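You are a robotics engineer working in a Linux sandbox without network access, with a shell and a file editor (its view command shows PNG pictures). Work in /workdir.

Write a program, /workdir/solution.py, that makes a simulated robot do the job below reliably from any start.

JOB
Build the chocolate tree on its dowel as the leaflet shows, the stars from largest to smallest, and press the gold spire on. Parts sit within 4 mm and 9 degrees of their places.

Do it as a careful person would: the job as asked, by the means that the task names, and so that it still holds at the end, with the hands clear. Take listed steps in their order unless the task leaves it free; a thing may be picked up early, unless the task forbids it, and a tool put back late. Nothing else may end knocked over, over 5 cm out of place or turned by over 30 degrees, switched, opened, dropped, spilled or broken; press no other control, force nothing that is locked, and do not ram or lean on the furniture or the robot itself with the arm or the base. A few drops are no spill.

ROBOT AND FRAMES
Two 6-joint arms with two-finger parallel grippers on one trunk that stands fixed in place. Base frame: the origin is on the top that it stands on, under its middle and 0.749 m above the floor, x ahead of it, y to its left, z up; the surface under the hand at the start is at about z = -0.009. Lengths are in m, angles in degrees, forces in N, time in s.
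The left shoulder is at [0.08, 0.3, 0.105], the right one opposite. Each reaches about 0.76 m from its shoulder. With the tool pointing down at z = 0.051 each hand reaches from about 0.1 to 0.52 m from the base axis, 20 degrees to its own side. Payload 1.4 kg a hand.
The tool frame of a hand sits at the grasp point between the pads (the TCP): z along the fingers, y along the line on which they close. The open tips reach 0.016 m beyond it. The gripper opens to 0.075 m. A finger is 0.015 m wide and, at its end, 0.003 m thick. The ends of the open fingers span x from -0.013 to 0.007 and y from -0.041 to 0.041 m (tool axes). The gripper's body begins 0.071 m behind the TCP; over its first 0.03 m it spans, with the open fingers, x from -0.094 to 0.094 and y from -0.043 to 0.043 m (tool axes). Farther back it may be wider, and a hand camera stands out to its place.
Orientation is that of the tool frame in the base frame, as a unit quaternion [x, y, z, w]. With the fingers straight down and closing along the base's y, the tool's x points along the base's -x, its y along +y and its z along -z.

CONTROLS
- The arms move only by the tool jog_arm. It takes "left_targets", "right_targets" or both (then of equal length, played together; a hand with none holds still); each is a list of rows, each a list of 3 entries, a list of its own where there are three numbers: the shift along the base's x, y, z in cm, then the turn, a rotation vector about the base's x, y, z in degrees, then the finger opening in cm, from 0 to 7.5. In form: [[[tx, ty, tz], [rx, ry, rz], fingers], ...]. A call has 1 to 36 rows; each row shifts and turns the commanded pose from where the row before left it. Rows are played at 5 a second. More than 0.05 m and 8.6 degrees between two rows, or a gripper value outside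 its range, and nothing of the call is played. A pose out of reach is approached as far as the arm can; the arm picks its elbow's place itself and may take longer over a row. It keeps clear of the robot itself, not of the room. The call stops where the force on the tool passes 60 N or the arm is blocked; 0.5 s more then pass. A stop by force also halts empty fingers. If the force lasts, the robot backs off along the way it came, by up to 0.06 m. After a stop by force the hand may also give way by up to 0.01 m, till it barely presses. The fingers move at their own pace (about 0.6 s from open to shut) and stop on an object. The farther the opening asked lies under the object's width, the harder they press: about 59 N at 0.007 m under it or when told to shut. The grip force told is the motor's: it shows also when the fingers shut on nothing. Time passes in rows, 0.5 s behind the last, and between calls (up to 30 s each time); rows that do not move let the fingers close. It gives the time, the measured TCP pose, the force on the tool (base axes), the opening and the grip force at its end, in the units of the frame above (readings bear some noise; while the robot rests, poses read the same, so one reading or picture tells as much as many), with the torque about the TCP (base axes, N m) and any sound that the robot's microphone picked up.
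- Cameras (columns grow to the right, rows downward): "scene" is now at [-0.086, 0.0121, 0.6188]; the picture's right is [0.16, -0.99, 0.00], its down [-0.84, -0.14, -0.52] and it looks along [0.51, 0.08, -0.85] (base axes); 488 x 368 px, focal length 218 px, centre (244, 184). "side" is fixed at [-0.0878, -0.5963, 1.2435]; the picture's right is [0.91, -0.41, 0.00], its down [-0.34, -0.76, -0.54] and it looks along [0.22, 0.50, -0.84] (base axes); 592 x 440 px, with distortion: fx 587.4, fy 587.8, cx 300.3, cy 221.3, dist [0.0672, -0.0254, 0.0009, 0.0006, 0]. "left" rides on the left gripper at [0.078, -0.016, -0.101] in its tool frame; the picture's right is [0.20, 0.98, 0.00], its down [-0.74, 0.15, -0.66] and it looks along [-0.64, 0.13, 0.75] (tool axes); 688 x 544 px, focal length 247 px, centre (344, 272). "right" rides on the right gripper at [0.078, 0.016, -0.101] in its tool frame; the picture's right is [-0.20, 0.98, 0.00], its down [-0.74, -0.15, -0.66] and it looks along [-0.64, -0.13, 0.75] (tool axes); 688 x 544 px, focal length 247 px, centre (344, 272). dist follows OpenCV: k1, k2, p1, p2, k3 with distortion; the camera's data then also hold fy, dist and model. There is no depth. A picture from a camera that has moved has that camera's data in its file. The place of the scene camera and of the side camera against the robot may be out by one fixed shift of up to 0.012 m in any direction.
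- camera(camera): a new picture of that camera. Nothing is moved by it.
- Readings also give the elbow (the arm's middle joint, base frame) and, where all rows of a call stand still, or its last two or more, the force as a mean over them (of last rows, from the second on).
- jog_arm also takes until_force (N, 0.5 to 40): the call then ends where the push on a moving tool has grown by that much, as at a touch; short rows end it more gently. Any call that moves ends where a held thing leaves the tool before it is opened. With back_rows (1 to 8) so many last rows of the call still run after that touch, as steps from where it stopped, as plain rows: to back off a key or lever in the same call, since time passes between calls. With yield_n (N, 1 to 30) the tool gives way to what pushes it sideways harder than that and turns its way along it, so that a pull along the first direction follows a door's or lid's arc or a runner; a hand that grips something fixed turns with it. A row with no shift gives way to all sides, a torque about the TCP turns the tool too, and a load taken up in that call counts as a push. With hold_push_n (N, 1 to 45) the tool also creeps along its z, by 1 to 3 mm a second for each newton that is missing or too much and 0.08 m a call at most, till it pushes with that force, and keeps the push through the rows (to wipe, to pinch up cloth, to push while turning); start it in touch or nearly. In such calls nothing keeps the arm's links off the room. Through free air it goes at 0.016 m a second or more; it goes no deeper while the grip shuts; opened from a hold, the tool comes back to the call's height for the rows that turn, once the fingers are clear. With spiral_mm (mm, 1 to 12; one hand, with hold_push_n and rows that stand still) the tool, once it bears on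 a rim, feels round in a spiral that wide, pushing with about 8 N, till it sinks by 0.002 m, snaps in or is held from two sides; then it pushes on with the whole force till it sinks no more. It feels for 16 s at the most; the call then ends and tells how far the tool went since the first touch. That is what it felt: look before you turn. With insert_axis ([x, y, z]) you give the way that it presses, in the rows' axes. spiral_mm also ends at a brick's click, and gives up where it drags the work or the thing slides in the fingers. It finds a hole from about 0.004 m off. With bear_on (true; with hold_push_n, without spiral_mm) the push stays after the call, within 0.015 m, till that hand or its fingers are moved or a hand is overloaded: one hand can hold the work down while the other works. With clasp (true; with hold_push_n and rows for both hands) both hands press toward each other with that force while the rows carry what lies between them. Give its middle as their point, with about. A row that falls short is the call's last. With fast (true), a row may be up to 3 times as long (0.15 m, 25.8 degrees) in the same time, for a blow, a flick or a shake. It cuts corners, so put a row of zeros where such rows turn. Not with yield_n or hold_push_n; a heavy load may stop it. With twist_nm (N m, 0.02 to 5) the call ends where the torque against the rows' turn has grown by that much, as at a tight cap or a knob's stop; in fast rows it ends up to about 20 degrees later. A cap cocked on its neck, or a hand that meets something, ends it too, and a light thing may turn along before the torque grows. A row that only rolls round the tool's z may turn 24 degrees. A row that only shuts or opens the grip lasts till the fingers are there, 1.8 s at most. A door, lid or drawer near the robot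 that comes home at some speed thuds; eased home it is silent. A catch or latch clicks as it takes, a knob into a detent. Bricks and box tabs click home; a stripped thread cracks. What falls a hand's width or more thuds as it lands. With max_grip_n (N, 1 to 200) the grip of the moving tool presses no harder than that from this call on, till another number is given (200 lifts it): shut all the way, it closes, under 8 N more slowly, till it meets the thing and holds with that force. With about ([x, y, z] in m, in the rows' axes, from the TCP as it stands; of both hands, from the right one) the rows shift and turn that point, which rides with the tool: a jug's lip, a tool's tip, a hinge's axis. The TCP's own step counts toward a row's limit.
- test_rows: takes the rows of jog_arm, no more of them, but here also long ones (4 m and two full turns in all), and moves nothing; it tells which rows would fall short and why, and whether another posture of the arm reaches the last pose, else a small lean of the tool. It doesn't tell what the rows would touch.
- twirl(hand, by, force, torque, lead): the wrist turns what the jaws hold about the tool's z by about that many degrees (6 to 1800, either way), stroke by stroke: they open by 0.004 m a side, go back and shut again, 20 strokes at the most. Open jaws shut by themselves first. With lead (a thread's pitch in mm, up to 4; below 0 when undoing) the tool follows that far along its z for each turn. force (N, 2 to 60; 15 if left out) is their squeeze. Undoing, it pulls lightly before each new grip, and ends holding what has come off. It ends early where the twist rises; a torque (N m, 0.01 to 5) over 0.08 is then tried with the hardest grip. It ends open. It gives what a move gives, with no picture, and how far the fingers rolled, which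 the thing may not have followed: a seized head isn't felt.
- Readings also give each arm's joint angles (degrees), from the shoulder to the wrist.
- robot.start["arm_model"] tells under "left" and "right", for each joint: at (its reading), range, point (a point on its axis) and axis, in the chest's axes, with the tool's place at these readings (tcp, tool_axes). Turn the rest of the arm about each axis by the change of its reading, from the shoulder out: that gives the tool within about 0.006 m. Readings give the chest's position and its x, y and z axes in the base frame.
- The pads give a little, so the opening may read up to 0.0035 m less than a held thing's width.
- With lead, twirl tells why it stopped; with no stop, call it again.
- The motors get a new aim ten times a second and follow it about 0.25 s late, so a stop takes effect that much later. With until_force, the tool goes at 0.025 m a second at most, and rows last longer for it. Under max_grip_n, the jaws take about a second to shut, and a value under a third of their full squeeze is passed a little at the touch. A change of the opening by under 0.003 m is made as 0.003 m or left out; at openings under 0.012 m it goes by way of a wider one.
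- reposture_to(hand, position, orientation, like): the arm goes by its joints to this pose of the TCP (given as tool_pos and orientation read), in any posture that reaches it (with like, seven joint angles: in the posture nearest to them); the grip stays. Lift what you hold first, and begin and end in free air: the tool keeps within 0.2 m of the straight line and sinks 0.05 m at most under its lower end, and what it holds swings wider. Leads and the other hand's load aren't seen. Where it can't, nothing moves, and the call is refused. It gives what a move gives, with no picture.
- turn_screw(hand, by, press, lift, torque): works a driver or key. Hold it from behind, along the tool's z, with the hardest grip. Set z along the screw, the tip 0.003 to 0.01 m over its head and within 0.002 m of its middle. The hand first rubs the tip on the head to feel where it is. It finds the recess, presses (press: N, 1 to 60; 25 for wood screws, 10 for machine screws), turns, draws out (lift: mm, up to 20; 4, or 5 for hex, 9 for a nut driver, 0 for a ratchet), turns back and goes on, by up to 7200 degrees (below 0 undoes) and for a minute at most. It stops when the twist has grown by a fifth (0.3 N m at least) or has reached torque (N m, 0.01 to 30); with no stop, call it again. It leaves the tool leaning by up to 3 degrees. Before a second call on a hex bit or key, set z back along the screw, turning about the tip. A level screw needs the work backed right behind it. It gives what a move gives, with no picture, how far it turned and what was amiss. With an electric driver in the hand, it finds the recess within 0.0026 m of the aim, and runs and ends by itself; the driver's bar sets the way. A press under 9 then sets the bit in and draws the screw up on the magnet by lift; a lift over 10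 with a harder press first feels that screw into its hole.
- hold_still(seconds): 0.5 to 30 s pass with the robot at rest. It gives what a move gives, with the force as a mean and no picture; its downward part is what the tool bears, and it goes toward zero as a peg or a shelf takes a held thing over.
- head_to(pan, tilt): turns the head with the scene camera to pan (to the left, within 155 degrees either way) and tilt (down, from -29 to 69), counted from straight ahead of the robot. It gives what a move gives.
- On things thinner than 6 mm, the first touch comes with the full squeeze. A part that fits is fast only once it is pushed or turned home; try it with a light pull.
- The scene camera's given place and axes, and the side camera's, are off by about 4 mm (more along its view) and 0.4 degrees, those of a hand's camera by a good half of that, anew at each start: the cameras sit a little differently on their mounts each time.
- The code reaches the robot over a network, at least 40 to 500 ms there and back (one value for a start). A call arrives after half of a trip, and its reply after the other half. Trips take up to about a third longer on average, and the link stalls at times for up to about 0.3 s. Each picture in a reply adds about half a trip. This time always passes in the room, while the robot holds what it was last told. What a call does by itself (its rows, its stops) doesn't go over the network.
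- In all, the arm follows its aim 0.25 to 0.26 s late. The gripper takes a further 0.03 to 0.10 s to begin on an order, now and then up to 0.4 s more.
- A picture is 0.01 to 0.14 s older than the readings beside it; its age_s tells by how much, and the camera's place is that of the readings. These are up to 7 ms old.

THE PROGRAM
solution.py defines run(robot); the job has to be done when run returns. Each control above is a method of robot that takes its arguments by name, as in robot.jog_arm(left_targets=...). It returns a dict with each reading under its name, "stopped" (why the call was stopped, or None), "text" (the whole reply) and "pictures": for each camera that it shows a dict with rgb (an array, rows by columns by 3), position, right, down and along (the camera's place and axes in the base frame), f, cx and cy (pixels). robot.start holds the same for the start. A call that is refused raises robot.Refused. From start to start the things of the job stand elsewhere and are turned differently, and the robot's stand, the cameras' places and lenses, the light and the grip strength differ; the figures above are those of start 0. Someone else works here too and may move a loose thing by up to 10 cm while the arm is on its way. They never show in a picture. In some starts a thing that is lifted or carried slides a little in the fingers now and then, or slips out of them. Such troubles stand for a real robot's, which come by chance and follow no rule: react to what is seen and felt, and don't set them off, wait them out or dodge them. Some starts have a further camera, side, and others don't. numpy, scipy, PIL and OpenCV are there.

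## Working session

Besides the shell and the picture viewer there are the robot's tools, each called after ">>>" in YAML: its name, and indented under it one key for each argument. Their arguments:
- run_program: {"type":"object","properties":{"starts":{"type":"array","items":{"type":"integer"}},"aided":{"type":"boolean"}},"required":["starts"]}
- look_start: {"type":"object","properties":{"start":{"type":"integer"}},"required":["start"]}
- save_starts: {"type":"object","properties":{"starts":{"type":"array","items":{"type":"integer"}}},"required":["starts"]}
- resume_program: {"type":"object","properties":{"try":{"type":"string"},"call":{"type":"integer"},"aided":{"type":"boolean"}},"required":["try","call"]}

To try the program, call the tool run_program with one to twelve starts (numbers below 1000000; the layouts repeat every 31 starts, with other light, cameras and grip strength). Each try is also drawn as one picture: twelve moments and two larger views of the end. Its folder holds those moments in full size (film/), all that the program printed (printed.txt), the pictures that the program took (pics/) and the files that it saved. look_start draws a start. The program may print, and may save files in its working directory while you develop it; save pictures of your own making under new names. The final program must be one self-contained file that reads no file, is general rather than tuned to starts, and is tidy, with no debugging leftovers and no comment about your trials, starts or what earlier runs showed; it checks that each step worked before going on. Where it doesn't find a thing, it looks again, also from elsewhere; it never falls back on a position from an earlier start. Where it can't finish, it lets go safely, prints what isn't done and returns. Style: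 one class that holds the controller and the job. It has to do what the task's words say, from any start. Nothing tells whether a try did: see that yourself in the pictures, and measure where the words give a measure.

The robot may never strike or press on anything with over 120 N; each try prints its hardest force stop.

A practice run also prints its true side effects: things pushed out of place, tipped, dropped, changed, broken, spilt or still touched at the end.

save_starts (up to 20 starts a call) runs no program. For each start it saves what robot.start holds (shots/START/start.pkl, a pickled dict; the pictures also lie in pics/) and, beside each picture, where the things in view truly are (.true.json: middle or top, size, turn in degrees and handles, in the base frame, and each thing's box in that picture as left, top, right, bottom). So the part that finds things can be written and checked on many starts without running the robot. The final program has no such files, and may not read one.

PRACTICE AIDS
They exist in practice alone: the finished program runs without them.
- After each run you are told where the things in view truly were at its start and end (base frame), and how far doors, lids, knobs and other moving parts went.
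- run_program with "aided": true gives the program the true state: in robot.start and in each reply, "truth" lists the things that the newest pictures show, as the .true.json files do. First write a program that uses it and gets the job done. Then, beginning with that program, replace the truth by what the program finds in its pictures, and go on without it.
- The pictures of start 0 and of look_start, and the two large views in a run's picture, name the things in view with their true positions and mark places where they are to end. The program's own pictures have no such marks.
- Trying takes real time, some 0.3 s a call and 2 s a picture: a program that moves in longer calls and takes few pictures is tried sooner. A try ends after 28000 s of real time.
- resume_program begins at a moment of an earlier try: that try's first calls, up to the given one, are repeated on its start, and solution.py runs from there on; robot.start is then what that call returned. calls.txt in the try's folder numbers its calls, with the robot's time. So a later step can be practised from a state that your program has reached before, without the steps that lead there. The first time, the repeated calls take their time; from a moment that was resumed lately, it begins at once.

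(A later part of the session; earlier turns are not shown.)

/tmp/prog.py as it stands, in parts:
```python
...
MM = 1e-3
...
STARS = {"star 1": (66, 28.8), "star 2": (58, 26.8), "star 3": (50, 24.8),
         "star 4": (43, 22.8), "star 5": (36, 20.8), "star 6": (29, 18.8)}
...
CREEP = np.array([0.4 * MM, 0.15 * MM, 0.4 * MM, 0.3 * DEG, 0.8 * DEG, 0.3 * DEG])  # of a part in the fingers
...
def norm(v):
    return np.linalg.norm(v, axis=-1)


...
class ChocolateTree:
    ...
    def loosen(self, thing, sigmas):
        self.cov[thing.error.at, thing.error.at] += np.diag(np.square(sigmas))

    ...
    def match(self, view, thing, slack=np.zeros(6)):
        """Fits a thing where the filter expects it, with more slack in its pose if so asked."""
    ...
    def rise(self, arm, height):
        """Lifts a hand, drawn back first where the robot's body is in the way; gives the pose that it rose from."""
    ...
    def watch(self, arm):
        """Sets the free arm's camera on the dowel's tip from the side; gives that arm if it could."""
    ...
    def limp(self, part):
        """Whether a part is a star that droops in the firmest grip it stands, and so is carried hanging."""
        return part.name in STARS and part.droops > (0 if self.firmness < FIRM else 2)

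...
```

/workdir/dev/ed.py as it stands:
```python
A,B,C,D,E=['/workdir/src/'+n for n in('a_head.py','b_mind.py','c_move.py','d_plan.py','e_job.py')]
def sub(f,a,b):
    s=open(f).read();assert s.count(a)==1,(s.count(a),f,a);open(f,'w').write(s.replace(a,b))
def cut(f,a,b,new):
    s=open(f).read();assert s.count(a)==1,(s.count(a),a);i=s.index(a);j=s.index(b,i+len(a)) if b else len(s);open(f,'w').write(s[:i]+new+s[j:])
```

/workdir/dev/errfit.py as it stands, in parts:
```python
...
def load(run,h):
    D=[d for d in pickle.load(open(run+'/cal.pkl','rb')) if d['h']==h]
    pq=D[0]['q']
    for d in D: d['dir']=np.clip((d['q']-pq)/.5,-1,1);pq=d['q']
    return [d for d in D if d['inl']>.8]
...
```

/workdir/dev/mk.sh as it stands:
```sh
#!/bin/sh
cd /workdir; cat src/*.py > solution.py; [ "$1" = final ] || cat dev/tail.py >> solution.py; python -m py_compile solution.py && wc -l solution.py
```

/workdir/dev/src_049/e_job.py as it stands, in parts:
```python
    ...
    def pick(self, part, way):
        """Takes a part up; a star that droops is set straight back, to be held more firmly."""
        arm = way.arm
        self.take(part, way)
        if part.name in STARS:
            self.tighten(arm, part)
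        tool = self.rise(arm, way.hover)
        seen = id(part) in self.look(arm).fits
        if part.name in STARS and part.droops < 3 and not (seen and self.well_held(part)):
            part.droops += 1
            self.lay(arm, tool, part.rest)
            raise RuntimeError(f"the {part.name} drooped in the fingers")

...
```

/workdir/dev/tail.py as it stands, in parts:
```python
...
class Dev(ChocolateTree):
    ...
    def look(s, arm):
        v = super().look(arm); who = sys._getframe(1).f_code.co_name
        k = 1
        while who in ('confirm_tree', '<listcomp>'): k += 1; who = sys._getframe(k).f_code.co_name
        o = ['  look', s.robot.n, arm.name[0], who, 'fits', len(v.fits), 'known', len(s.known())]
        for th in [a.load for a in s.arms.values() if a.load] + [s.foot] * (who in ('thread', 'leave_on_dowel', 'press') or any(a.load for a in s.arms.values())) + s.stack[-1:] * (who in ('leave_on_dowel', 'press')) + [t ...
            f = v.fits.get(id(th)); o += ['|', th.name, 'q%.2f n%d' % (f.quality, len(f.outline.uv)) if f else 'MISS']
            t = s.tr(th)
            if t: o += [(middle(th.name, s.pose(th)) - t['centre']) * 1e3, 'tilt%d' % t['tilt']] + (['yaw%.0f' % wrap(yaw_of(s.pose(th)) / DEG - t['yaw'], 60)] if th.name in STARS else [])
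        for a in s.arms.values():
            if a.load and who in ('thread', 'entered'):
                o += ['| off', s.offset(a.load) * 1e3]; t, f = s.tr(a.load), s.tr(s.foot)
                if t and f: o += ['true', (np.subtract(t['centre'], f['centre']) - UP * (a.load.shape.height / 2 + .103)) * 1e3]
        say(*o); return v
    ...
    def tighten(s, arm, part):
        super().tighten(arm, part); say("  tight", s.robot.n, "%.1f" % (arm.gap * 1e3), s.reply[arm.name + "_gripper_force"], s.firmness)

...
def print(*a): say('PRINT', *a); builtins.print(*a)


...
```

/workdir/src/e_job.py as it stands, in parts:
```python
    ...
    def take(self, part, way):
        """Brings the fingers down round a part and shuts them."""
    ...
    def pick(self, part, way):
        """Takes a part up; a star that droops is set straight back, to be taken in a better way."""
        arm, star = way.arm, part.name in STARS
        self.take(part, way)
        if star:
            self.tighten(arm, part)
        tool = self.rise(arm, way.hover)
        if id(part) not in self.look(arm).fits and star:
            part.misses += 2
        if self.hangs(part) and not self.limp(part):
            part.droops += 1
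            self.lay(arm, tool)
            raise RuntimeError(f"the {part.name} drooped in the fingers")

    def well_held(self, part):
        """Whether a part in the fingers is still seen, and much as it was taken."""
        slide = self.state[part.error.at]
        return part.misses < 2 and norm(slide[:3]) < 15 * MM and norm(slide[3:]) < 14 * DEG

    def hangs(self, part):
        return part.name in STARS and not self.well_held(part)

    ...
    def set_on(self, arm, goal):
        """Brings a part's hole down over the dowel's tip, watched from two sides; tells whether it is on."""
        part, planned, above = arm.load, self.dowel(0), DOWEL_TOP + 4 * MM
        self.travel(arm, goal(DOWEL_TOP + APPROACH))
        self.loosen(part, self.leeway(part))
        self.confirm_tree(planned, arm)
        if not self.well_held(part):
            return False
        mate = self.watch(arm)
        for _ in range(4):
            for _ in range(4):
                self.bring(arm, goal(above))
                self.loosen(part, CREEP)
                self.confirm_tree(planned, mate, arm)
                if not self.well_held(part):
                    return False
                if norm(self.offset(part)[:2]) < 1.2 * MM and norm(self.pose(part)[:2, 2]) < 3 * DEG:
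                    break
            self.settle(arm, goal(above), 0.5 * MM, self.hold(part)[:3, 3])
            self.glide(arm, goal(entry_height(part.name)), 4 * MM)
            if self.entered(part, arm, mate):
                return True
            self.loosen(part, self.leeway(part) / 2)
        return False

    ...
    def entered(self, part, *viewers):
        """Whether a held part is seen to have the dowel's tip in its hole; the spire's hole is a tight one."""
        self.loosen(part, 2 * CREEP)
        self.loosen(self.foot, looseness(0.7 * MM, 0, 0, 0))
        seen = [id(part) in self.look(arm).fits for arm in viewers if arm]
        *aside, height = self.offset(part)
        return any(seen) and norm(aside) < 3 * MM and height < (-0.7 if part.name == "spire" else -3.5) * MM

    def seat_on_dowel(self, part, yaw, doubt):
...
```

```bash
cd /workdir; python - <<'E'
import glob,re
n=m=0
for f in sorted(glob.glob('runs/037_*/dev.txt')+glob.glob('runs/049_*/dev.txt')):
    arm=None
    for l in open(f):
        if l.startswith('PLAN'): arm='l' if ' left ' in l else 'r'
        g=re.match(r'  look (\d+) (\w) (thread|check|pick|entered) fits \d+ known \d+ \| (star \d|ring|trunk|spire) (\S+)',l)
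        if g and g[2]==arm:
            n+=1
            if g[5]=='MISS': m+=1; print(f[5:17],l[:90].strip())
print(n,m)
E
grep -n -e PLAN -e PRINT -e FORGET runs/049_start220/dev.txt | awk -F: '$1>1' | sed -n 10,32p | cut -c1-140; sed -n 850,885p runs/049_start220/calls.txt | cut -c1-60
```

```text
037_start134 look 1086 l thread fits 6 known 15 | spire MISS [10.  -2.4  1.2] tilt7 | foot MISS [ 9.4
037_start134 look 1093 l thread fits 6 known 15 | spire MISS [ 8.3  0.1 -1.3] tilt4 | foot MISS [ 9.4
037_start134 look 1099 l thread fits 4 known 15 | spire MISS [ 9.5  0.  -1.7] tilt3 | foot MISS [ 9.5
037_start134 look 1102 l entered fits 5 known 15 | spire MISS [ 9.2  0.  -1.7] tilt3 | foot MISS [ 9.
037_start50/ look 780 r pick fits 1 known 15 | ring MISS [-16.4  -0.7   1.2] tilt0 | foot MISS [-11.
049_start220 look 368 l entered fits 6 known 15 | ring MISS | foot q0.89 n159 | off [ 4.3 -7.6 -5.3]
049_start220 look 377 l thread fits 6 known 15 | ring MISS | foot q0.86 n163 | off [1.5 0.6 5.7]
049_start220 look 385 l thread fits 6 known 15 | ring MISS | foot q0.86 n164 | off [ 2.2 -0.7  5.2]
049_start220 look 393 l thread fits 7 known 15 | ring MISS | foot q0.87 n154 | off [-3.   2.   2.9]
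049_start220 look 400 l entered fits 6 known 15 | ring MISS | foot q0.89 n160 | off [ 3.1 -6.  -2.4]
049_start220 look 407 l thread fits 7 known 15 | ring MISS | foot q0.84 n156 | off [-0.3  0.3  4.1]
049_start220 look 409 l entered fits 6 known 15 | ring MISS | foot q0.88 n158 | off [ 2.1 -2.6 -2.2]
049_start220 look 418 l thread fits 7 known 15 | ring MISS | foot q0.86 n155 | off [-0.4  0.9  1.7]
049_start220 look 425 l entered fits 6 known 15 | ring MISS | foot q0.90 n156 | off [ 0.9 -1.6 -2.2]
049_start220 look 865 l entered fits 7 known 14 | star 5 MISS | foot q0.99 n62 | off [-0.6  0.8 -9.6]
049_start227 look 127 r pick fits 0 known 15 | star 1 MISS | foot MISS
049_start227 look 163 r pick fits 0 known 15 | star 1 MISS | foot MISS
049_start227 look 199 r pick fits 0 known 15 | star 1 MISS | foot MISS
049_start227 look 236 r pick fits 0 known 15 | star 1 MISS | foot MISS
049_start227 look 239 r thread fits 7 known 15 | star 1 MISS | foot q0.69 n249 | off [-1.4 -3.3 23.4]
049_start227 look 247 r thread fits 9 known 15 | star 1 MISS | foot q0.72 n253 | off [-0.4  0.8  4. ]
049_start227 look 251 r entered fits 9 known 15 | star 1 MISS | foot q0.71 n249 | off [ 0.   0.3 -6.7
049_start227 look 256 r thread fits 9 known 15 | star 1 MISS | foot q0.72 n250 | off [0.5 0.1 3.5]
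049_start227 look 263 r entered fits 9 known 15 | star 1 MISS | foot q0.71 n251 | off [-1.5  0.  -8.2
049_start227 look 272 r thread fits 9 known 15 | star 1 MISS | foot q0.71 n251 | off [0.  0.7 3.3]
049_start227 look 278 r entered fits 9 known 15 | star 1 MISS | foot q0.73 n251 | off [-2.2  0.7 -7.9
049_start227 look 287 r thread fits 8 known 15 | star 1 MISS | foot q0.73 n252 | off [-0.   0.7  4.3]
049_start227 look 292 r entered fits 9 known 15 | star 1 MISS | foot q0.71 n250 | off [-2.9 -1.5 -8.
1450 28
114:PLAN 505 t551 star 3 right h32 a35 cost 0.0  [37.4  9.2]
121:  FORGET 540 star 3
122:PRINT Trouble: the star 3 slipped out of the fingers.
124:PLAN 549 t598 star 3 right h363 a35 cost 0.2  [37.2  9.2]
136:PLAN 623 t684 ring right h0 a35 cost 0.0  [ 58.6 -20.6]
147:PLAN 674 t745 star 4 right h268 a35 cost 0.5  [ 22.5 -39.2]
162:  FORGET 747 ring
164:PLAN 755 t835 ring right h75 a35 cost 0.0  [21.3 23.9]
175:PLAN 810 t903 star 5 left h362 a45 cost 0.2  [40.2 28.3]
203:  FORGET 926 star 6
204:  FORGET 926 spire
205:PRINT Trouble: the ring can't be found.
220:  FORGET 982 star 6
221:  FORGET 982 spire
222:PRINT Trouble: the ring can't be found.
237:  FORGET 1036 star 6
238:  FORGET 1036 spire
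239:PRINT Trouble: the ring can't be found.
254:  FORGET 1092 star 6
255:  FORGET 1092 spire
256:PRINT Trouble: the ring can't be found.
271:  FORGET 1146 star 6
272:  FORGET 1146 spire
850 949.7 s jog_arm
851 949.7 s camera
852 950.1 s camera
853 952.5 s jog_arm
854 953.3 s jog_arm
855 954.1 s jog_arm
856 954.8 s jog_arm
857 955.6 s jog_arm
858 956.4 s jog_arm
859 956.4 s camera
860 956.7 s camera
861 958.6 s jog_arm
862 959.4 s jog_arm
863 960.2 s jog_arm
864 962.0 s jog_arm
865 962.0 s camera
866 963.1 s camera
867 964.9 s jog_arm
868 966.5 s jog_arm
869 967.6 s jog_arm
870 968.6 s jog_arm
871 971.1 s jog_arm
872 971.2 s camera
873 972.2 s test_rows
874 978.0 s jog_arm
875 978.1 s test_rows
876 982.3 s jog_arm
877 982.3 s camera
878 983.0 s test_rows
879 988.8 s jog_arm
880 988.8 s test_rows
881 992.6 s jog_arm
882 992.7 s camera
883 993.5 s test_rows
884 998.5 s jog_arm
885 998.5 s camera
```

```bash
cd /workdir/dev; python - <<'E'
from ed import *
cut(E,'        arm, star = way.arm,','            part.droops += 1','''        arm = way.arm
        self.take(part, way)
        if part.name in STARS:
            self.tighten(arm, part)
        tool = self.rise(arm, way.hover)
        self.check_load(arm)
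        if self.hangs(part) and not self.limp(part):
''')
sub(E,'''    def well_held(self, part):''','''    def check_load(self, arm):
        """Looks at the part in the fingers; a star that isn't seen there has drooped."""
        if id(arm.load) not in self.look(arm).fits and arm.load.name in STARS:
            arm.load.misses += 2

    def well_held(self, part):''')
sub(E,'''        if not self.well_held(part):
            return False
        mate = self.watch(arm)
''','''        mate = self.watch(arm)
        self.loosen(part, CREEP)
        self.check_load(arm)
        if not self.well_held(part):
            return False
''')
sub(E,'''        return any(seen) and norm(aside) < 3 * MM and height < (-0.7 if part.name == "spire" else -3.5) * MM
''','''        centred = norm(aside) < max(3 * MM, -height / 2.5)
        return any(seen) and centred and height < (-0.7 if part.name == "spire" else -3.5) * MM
''')
E
sed -i "s/who in ('thread', 'entered')/who in ('set_on', 'draw_on', 'entered')/" tail.py
cd /workdir; python dev/res.py 049_start220 872
```

```text
(no output)
```

>>> resume_program:
  try: "049_start220"
  call: 872
  aided: true

```text
start 220: the program ran to its end; ended at 1336 s after 319 calls; force stops 0; side effects: none; picture: runs/061_start220/film.png
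truly, at the start (base frame, m): marble tree foot middle [0.339, -0.125, 0.095], turned -92.0 degrees; chocolate trunk middle [0.121, -0.177, 0.004], turned 58.0 degrees; chocolate star middle [0.473, -0.478, -0.003], turned -101.0 degrees; white chocolate ring middle [0.218, 0.24, -0.002], turned 20.0 degrees; chocolate star middle [0.254, 0.077, -0.003], turned 91.0 degrees; white chocolate ring middle [0.488, -0.138, -0.002], turned 82.0 degrees; chocolate star middle [0.378, 0.094, -0.003], turned 2.0 degrees; white chocolate ring middle [0.351, -0.335, -0.002], turned 93.0 degrees; chocolate star middle [0.231, -0.388, -0.003], turned -122.0 degrees; white chocolate ring middle [0.239, -0.239, -0.002], turned -73.0 degrees; chocolate star middle [0.405, 0.284, -0.003], turned 92.0 degrees; white chocolate ring middle [0.591, -0.202, -0.002], turned 39.0 degrees; chocolate star middle [0.447, -0.293, -0.003], turned -63.0 degrees; gold spire middle [0.234, -0.087, 0.005], turned -127.0 degrees; chocolate tree leaflet middle [0.664, 0.119, 0.124], turned -92.0 degrees
truly, at the end (base frame, m): marble tree foot middle [0.339, -0.125, 0.095], turned -92.0 degrees; chocolate trunk middle [0.339, -0.125, 0.028], turned 118.0 degrees; chocolate star middle [0.339, -0.125, 0.047], turned -61.0 degrees; white chocolate ring middle [0.338, -0.125, 0.138], turned -25.0 degrees; chocolate star middle [0.338, -0.125, 0.073], turned 90.0 degrees; white chocolate ring middle [0.339, -0.125, 0.06], turned 97.0 degrees; chocolate star middle [0.338, -0.125, 0.099], turned -1.0 degrees; white chocolate ring middle [0.339, -0.125, 0.086], turned 138.0 degrees; chocolate star middle [0.338, -0.125, 0.125], turned 30.0 degrees; white chocolate ring middle [0.339, -0.125, 0.164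], turned -100.0 degrees; chocolate star middle [0.339, -0.125, 0.151], turned 60.0 degrees; white chocolate ring middle [0.338, -0.125, 0.112], turned 70.0 degrees; chocolate star middle [0.339, -0.125, 0.177], turned -29.0 degrees; gold spire middle [0.339, -0.125, 0.218], turned -178.0 degrees
Trouble: the ring can't be found.
stack 13 snapped True calls 317 pics 55 clock 1336.2 cpu 24
```

```bash
cd /workdir; grep -v -e survey runs/061_start220/dev.txt | sed 's/fits [0-9]* known [0-9]*//' | cut -c1-130 | head -30
```

```text
  FORGET 54 star 6
  FORGET 54 spire
PRINT Trouble: the ring can't be found.
PLAN 97 t1078 ring left h-62 a15 cost 4.9 relay [21.5  6.1]
  look 100 l confirm  | ring q0.86 n92 [-4.9 -1.6  3.7] tilt90
  look 105 l confirm  | ring q0.82 n106 [-4.9 -1.7  3.7] tilt90
  grasp 110 True 26.9 5.9
  look 115 l check_load  | ring q0.87 n88 [-5.2 -2.   3.8] tilt90 | foot q0.94 n16 [-5.  -3.   2.8] tilt0
  look 118 l put_down  | ring q0.88 n88 [-4.1 -3.3  4. ] tilt87 | foot q0.55 n69 [-5.  -3.   2.8] tilt0
  look 125 l confirm  | ring q0.89 n101 [-4.8 -1.8  3.9] tilt90
PLAN 130 t1116 ring left h41 a-30 cost 1.8  [25.6  6.6]
  look 133 l confirm  | ring q0.95 n68 [-4.8 -1.6  3.9] tilt90
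  look 136 l confirm  | ring q0.87 n82 [-4.9 -1.6  3.9] tilt90
  grasp 140 True 27.3 11.7
  look 145 l check_load  | ring q0.72 n67 [-5.6 -2.1  4. ] tilt90 | foot q0.66 n110 [-5.6 -2.9  2.8] tilt0
  look 148 l set_on  | ring q0.97 n66 [-5.1 -2.3  4.1] tilt0 | foot q0.94 n69 [-5.6 -2.9  2.8] tilt0 | off [ 0.7  3.4 27.3] true [
  look 151 l check_load  | ring q0.97 n65 [-4.9 -2.4  4.2] tilt0 | foot q0.96 n68 [-5.6 -2.9  2.8] tilt0
  look 158 r set_on  | ring q0.87 n29 [-4.9 -2.6  3.2] tilt3 | foot q0.93 n48 [-5.6 -2.9  2.8] tilt0 | off [-0.4  0.4  2.4] true [
  look 159 l set_on  | ring q0.77 n67 [-5.1 -2.7  3.3] tilt3 | foot q0.98 n64 [-5.6 -2.9  2.8] tilt0 | off [-0.7  0.4  2.5] true [
  look 166 l entered  | ring q0.94 n46 [-6.1 -2.9  4.4] tilt1 | foot q1.00 n42 [-5.3 -3.3  2.8] tilt0 | off [-0.6  0.3 -8.4] true 
  look 167 r entered  | ring q0.93 n41 [-6.  -3.3  4.2] tilt1 | foot q0.96 n29 [-5.6 -3.   2.9] tilt0 | off [-0.3 -0.3 -8.7] true 
  look 173 l leave_on_dowel  | foot q0.94 n40 [-5.3 -2.9  2.9] tilt0 | ring q0.62 n37 [-4.6 -3.1  3.8] tilt0
PLAN 181 t1175 star 6 right h27 a35 cost 0.2  [ 44.1 -29.7]
  look 184 r confirm  | star 6 q0.89 n183 [-6.  -4.   3.8] tilt0 yaw0
  look 188 r confirm  | star 6 q0.86 n165 [-5.8 -4.   3.7] tilt0 yaw0
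  grasp 193 True 32.0 11.6
  tight 207 31.6 21.4 25
  look 212 r check_load  | star 6 q0.87 n98 [-5.1 -4.2  3.3] tilt0 yaw-1 | foot q0.67 n76 [-5.4 -2.2  2.9] tilt0
  look 215 r set_on  | star 6 q0.80 n94 [-4.2 -1.6  3.1] tilt0 yaw0 | foot q0.88 n64 [-5.3 -2.4  2.9] tilt0 | off [ 0.1  2.9 26.3]
  look 218 r check_load  | star 6 q0.77 n94 [-4.  -1.4  3.1] tilt0 yaw0 | foot q0.89 n64 [-5.3 -2.4  2.9] tilt0
```

```bash
cd /workdir; cat dev/slips.py dev/brief.py; python - <<'E'
import glob,pickle,sys
import numpy as np
for f in sorted(glob.glob('runs/0[2-4]*/log.pkl')):
    try: st,L=pickle.load(open(f,'rb'))
    except Exception as e: continue
    for i,(n,k,r) in enumerate(L):
        if r.get('stopped') and 'left the tool' in r['stopped']:
            h='left' if 'left_targets' in k else 'right'
            print(f[5:18],i+1,np.round(r[h+'_tool_pos'],2),'gap before %.0f'%(1e3*[x for x in L[:i] if h+'_finger_gap' in x[2]][-1][2][h+'_finger_gap']),'thud' in r['text'])
E
```

```text
import pickle,glob,sys,re
for d in sorted(sum([glob.glob('/workdir/runs/%s'%a) for a in sys.argv[1:]],[])):
    s,L=pickle.load(open(d+'/log.pkl','rb'));g=0;t0=0;ng=0
    for i,(n,k,r) in enumerate(L):
        if k.get('max_grip_n',99)<12: g=i;t0=r['clock'];ng+=1
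        if 'left the tool' in (r.get('stopped') or ''):
            a='left' if 'left_targets' in k else 'right';p=next(x[2] for x in L[i-1::-1] if a+'_finger_gap' in x[2])
            print(d[14:],i+1,'grip#',ng,'calls since',i-g,'t %.0f'%(r['clock']-t0),re.search(r'row \d+',r['stopped'])[0],'of',len(k[a+'_targets']),'z %.0f->%.0f'%(p[a+'_tool_pos'][2]*1e3,r[a+'_tool_pos'][2]*1e3),'gap %.1f N %.1f'%(p[a+'_finger_gap']*1e3,p[a+'_gripper_force']),'heard' in r['text'])
import sys,glob,re
for d in sorted(sum([glob.glob('/workdir/runs/%s*'%a) for a in sys.argv[1:]],[])):
    print('==',d[14:]);L=open(d+'/dev.txt').read().split('\n');cur=None;n=0;out=[]
    for l in L:
        if l.startswith('PLAN'):
            w=l.split();out.append(' '.join(w[1:2]+w[3:]).replace('star ','s').replace('cost ','c').replace('left','L').replace('right','R').split('[')[0].strip())
        elif ' thread ' in l: out[-1]+='.' if not re.search(r'known \d+ \| [a-z]+( \d)? MISS',l) else l.split()[2]
        elif l.startswith(('PRINT','   !')) or 'FORGET' in l: out.append('\n  <'+l.strip()[:110]+'>')
        elif 'leave_on' in l and re.search(r'\| (star \d|ring|trunk|spire) MISS',l): out[-1]+='?'
    print(' | '.join(out))
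020_start14/l 502 [ 0.51 -0.1   0.06] gap before 45 False
020_start16/l 164 [0.26 0.03 0.2 ] gap before 65 False
020_start7/lo 365 [0.33 0.53 0.08] gap before 53 False
021_start0/lo 395 [ 0.51 -0.14  0.03] gap before 58 False
021_start16/l 90 [ 0.58 -0.17  0.04] gap before 70 False
022_start0/lo 120 [ 0.6  -0.15  0.05] gap before 58 False
022_start0/lo 146 [ 0.59 -0.16  0.04] gap before 58 False
022_start16/l 107 [ 0.61 -0.14  0.07] gap before 57 False
022_start16/l 137 [ 0.6  -0.12  0.07] gap before 58 False
022_start16/l 168 [ 0.57 -0.13  0.07] gap before 59 False
022_start16/l 196 [ 0.36 -0.33  0.27] gap before 58 True
022_start16/l 236 [0.3  0.36 0.15] gap before 53 True
022_start16/l 292 [0.3  0.24 0.21] gap before 32 True
022_start7/lo 108 [ 0.23 -0.27  0.1 ] gap before 58 False
022_start7/lo 165 [0.42 0.1  0.34] gap before 58 True
022_start7/lo 216 [0.51 0.25 0.08] gap before 52 False
022_start9/lo 64 [ 0.52 -0.18  0.06] gap before 58 False
022_start9/lo 111 [ 0.52 -0.18  0.06] gap before 57 False
022_start9/lo 146 [ 0.52 -0.15  0.06] gap before 0 False
023_start9/lo 96 [0.25 0.23 0.01] gap before 59 False
023_start9/lo 118 [0.4  0.28 0.01] gap before 53 False
025_start40/l 193 [0.36 0.48 0.01] gap before 46 False
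025_start40/l 244 [0.25 0.23 0.01] gap before 64 False
025_start40/l 267 [0.4  0.28 0.01] gap before 57 False
025_start40/l 338 [ 0.16 -0.13  0.01] gap before 35 False
025_start9/lo 191 [0.36 0.48 0.01] gap before 46 False
025_start9/lo 223 [ 0.48 -0.16  0.01] gap before 75 False
025_start9/lo 253 [0.25 0.23 0.01] gap before 64 False
025_start9/lo 281 [0.4  0.28 0.01] gap before 56 False
025_start9/lo 306 [ 0.38 -0.34  0.01] gap before 53 False
025_start9/lo 331 [0.48 0.42 0.01] gap before 43 False
025_start9/lo 358 [ 0.16 -0.13  0.01] gap before 32 False
025_start9/lo 386 [0.48 0.06 0.01] gap before 30 False
027_start16/l 284 [0.19 0.08 0.02] gap before 35 False
027_start16/l 290 [0.19 0.08 0.02] gap before 35 False
027_start9/lo 75 [ 0.48 -0.22  0.01] gap before 71 False
027_start9/lo 163 [0.4  0.28 0.  ] gap before 56 False
027_start9/lo 216 [ 0.38 -0.34  0.01] gap before 48 False
028_start16/l 115 [0.28 0.33 0.01] gap before 62 False
028_start16/l 205 [0.53 0.01 0.02] gap before 47 False
028_start9/lo 89 [ 0.48 -0.16  0.01] gap before 72 False
028_start9/lo 127 [0.25 0.23 0.01] gap before 62 False
028_start9/lo 184 [0.4  0.28 0.  ] gap before 55 False
028_start9/lo 217 [ 0.38 -0.34  0.01] gap before 49 False
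028_start9/lo 220 [ 0.38 -0.34  0.01] gap before 48 False
028_start9/lo 260 [0.48 0.42 0.01] gap before 41 False
028_start9/lo 312 [ 0.16 -0.13  0.01] gap before 34 False
032_start28/l 407 [0.4  0.58 0.06] gap before 52 False
032_start28/l 428 [0.46 0.52 0.06] gap before 52 False
032_start30/l 781 [ 0.2  -0.07  0.06] gap before 23 False
032_start32/l 741 [0.34 0.11 0.06] gap before 23 False
032_start33/l 61 [0.53 0.1  0.06] gap before 37 False
032_start36/l 91 [ 0.29 -0.06  0.09] gap before 38 False
032_start37/l 512 [ 0.36 -0.17  0.07] gap before 45 False
033_start60/l 649 [0.21 0.24 0.07] gap before 39 False
033_start9/lo 530 [ 0.41 -0.29  0.11] gap before 44 False
037_start153/ 264 [0.35 0.19 0.06] gap before 60 False
037_start50/l 683 [0.21 0.15 0.07] gap before 38 False
049_start220/ 540 [0.33 0.05 0.12] gap before 52 False
049_start221/ 525 [ 0.4  -0.26  0.06] gap before 46 False
049_start221/ 992 [ 0.16 -0.05  0.07] gap before 24 False
```

```bash
cd /workdir; sed -i "s/' thread ' in l/' set_on ' in l/" dev/brief.py; sh dev/mk.sh; rm -rf dev/src_062; cp -r src dev/src_062; awk 'length>120' src/*.py
```

```text
2153 solution.py
```

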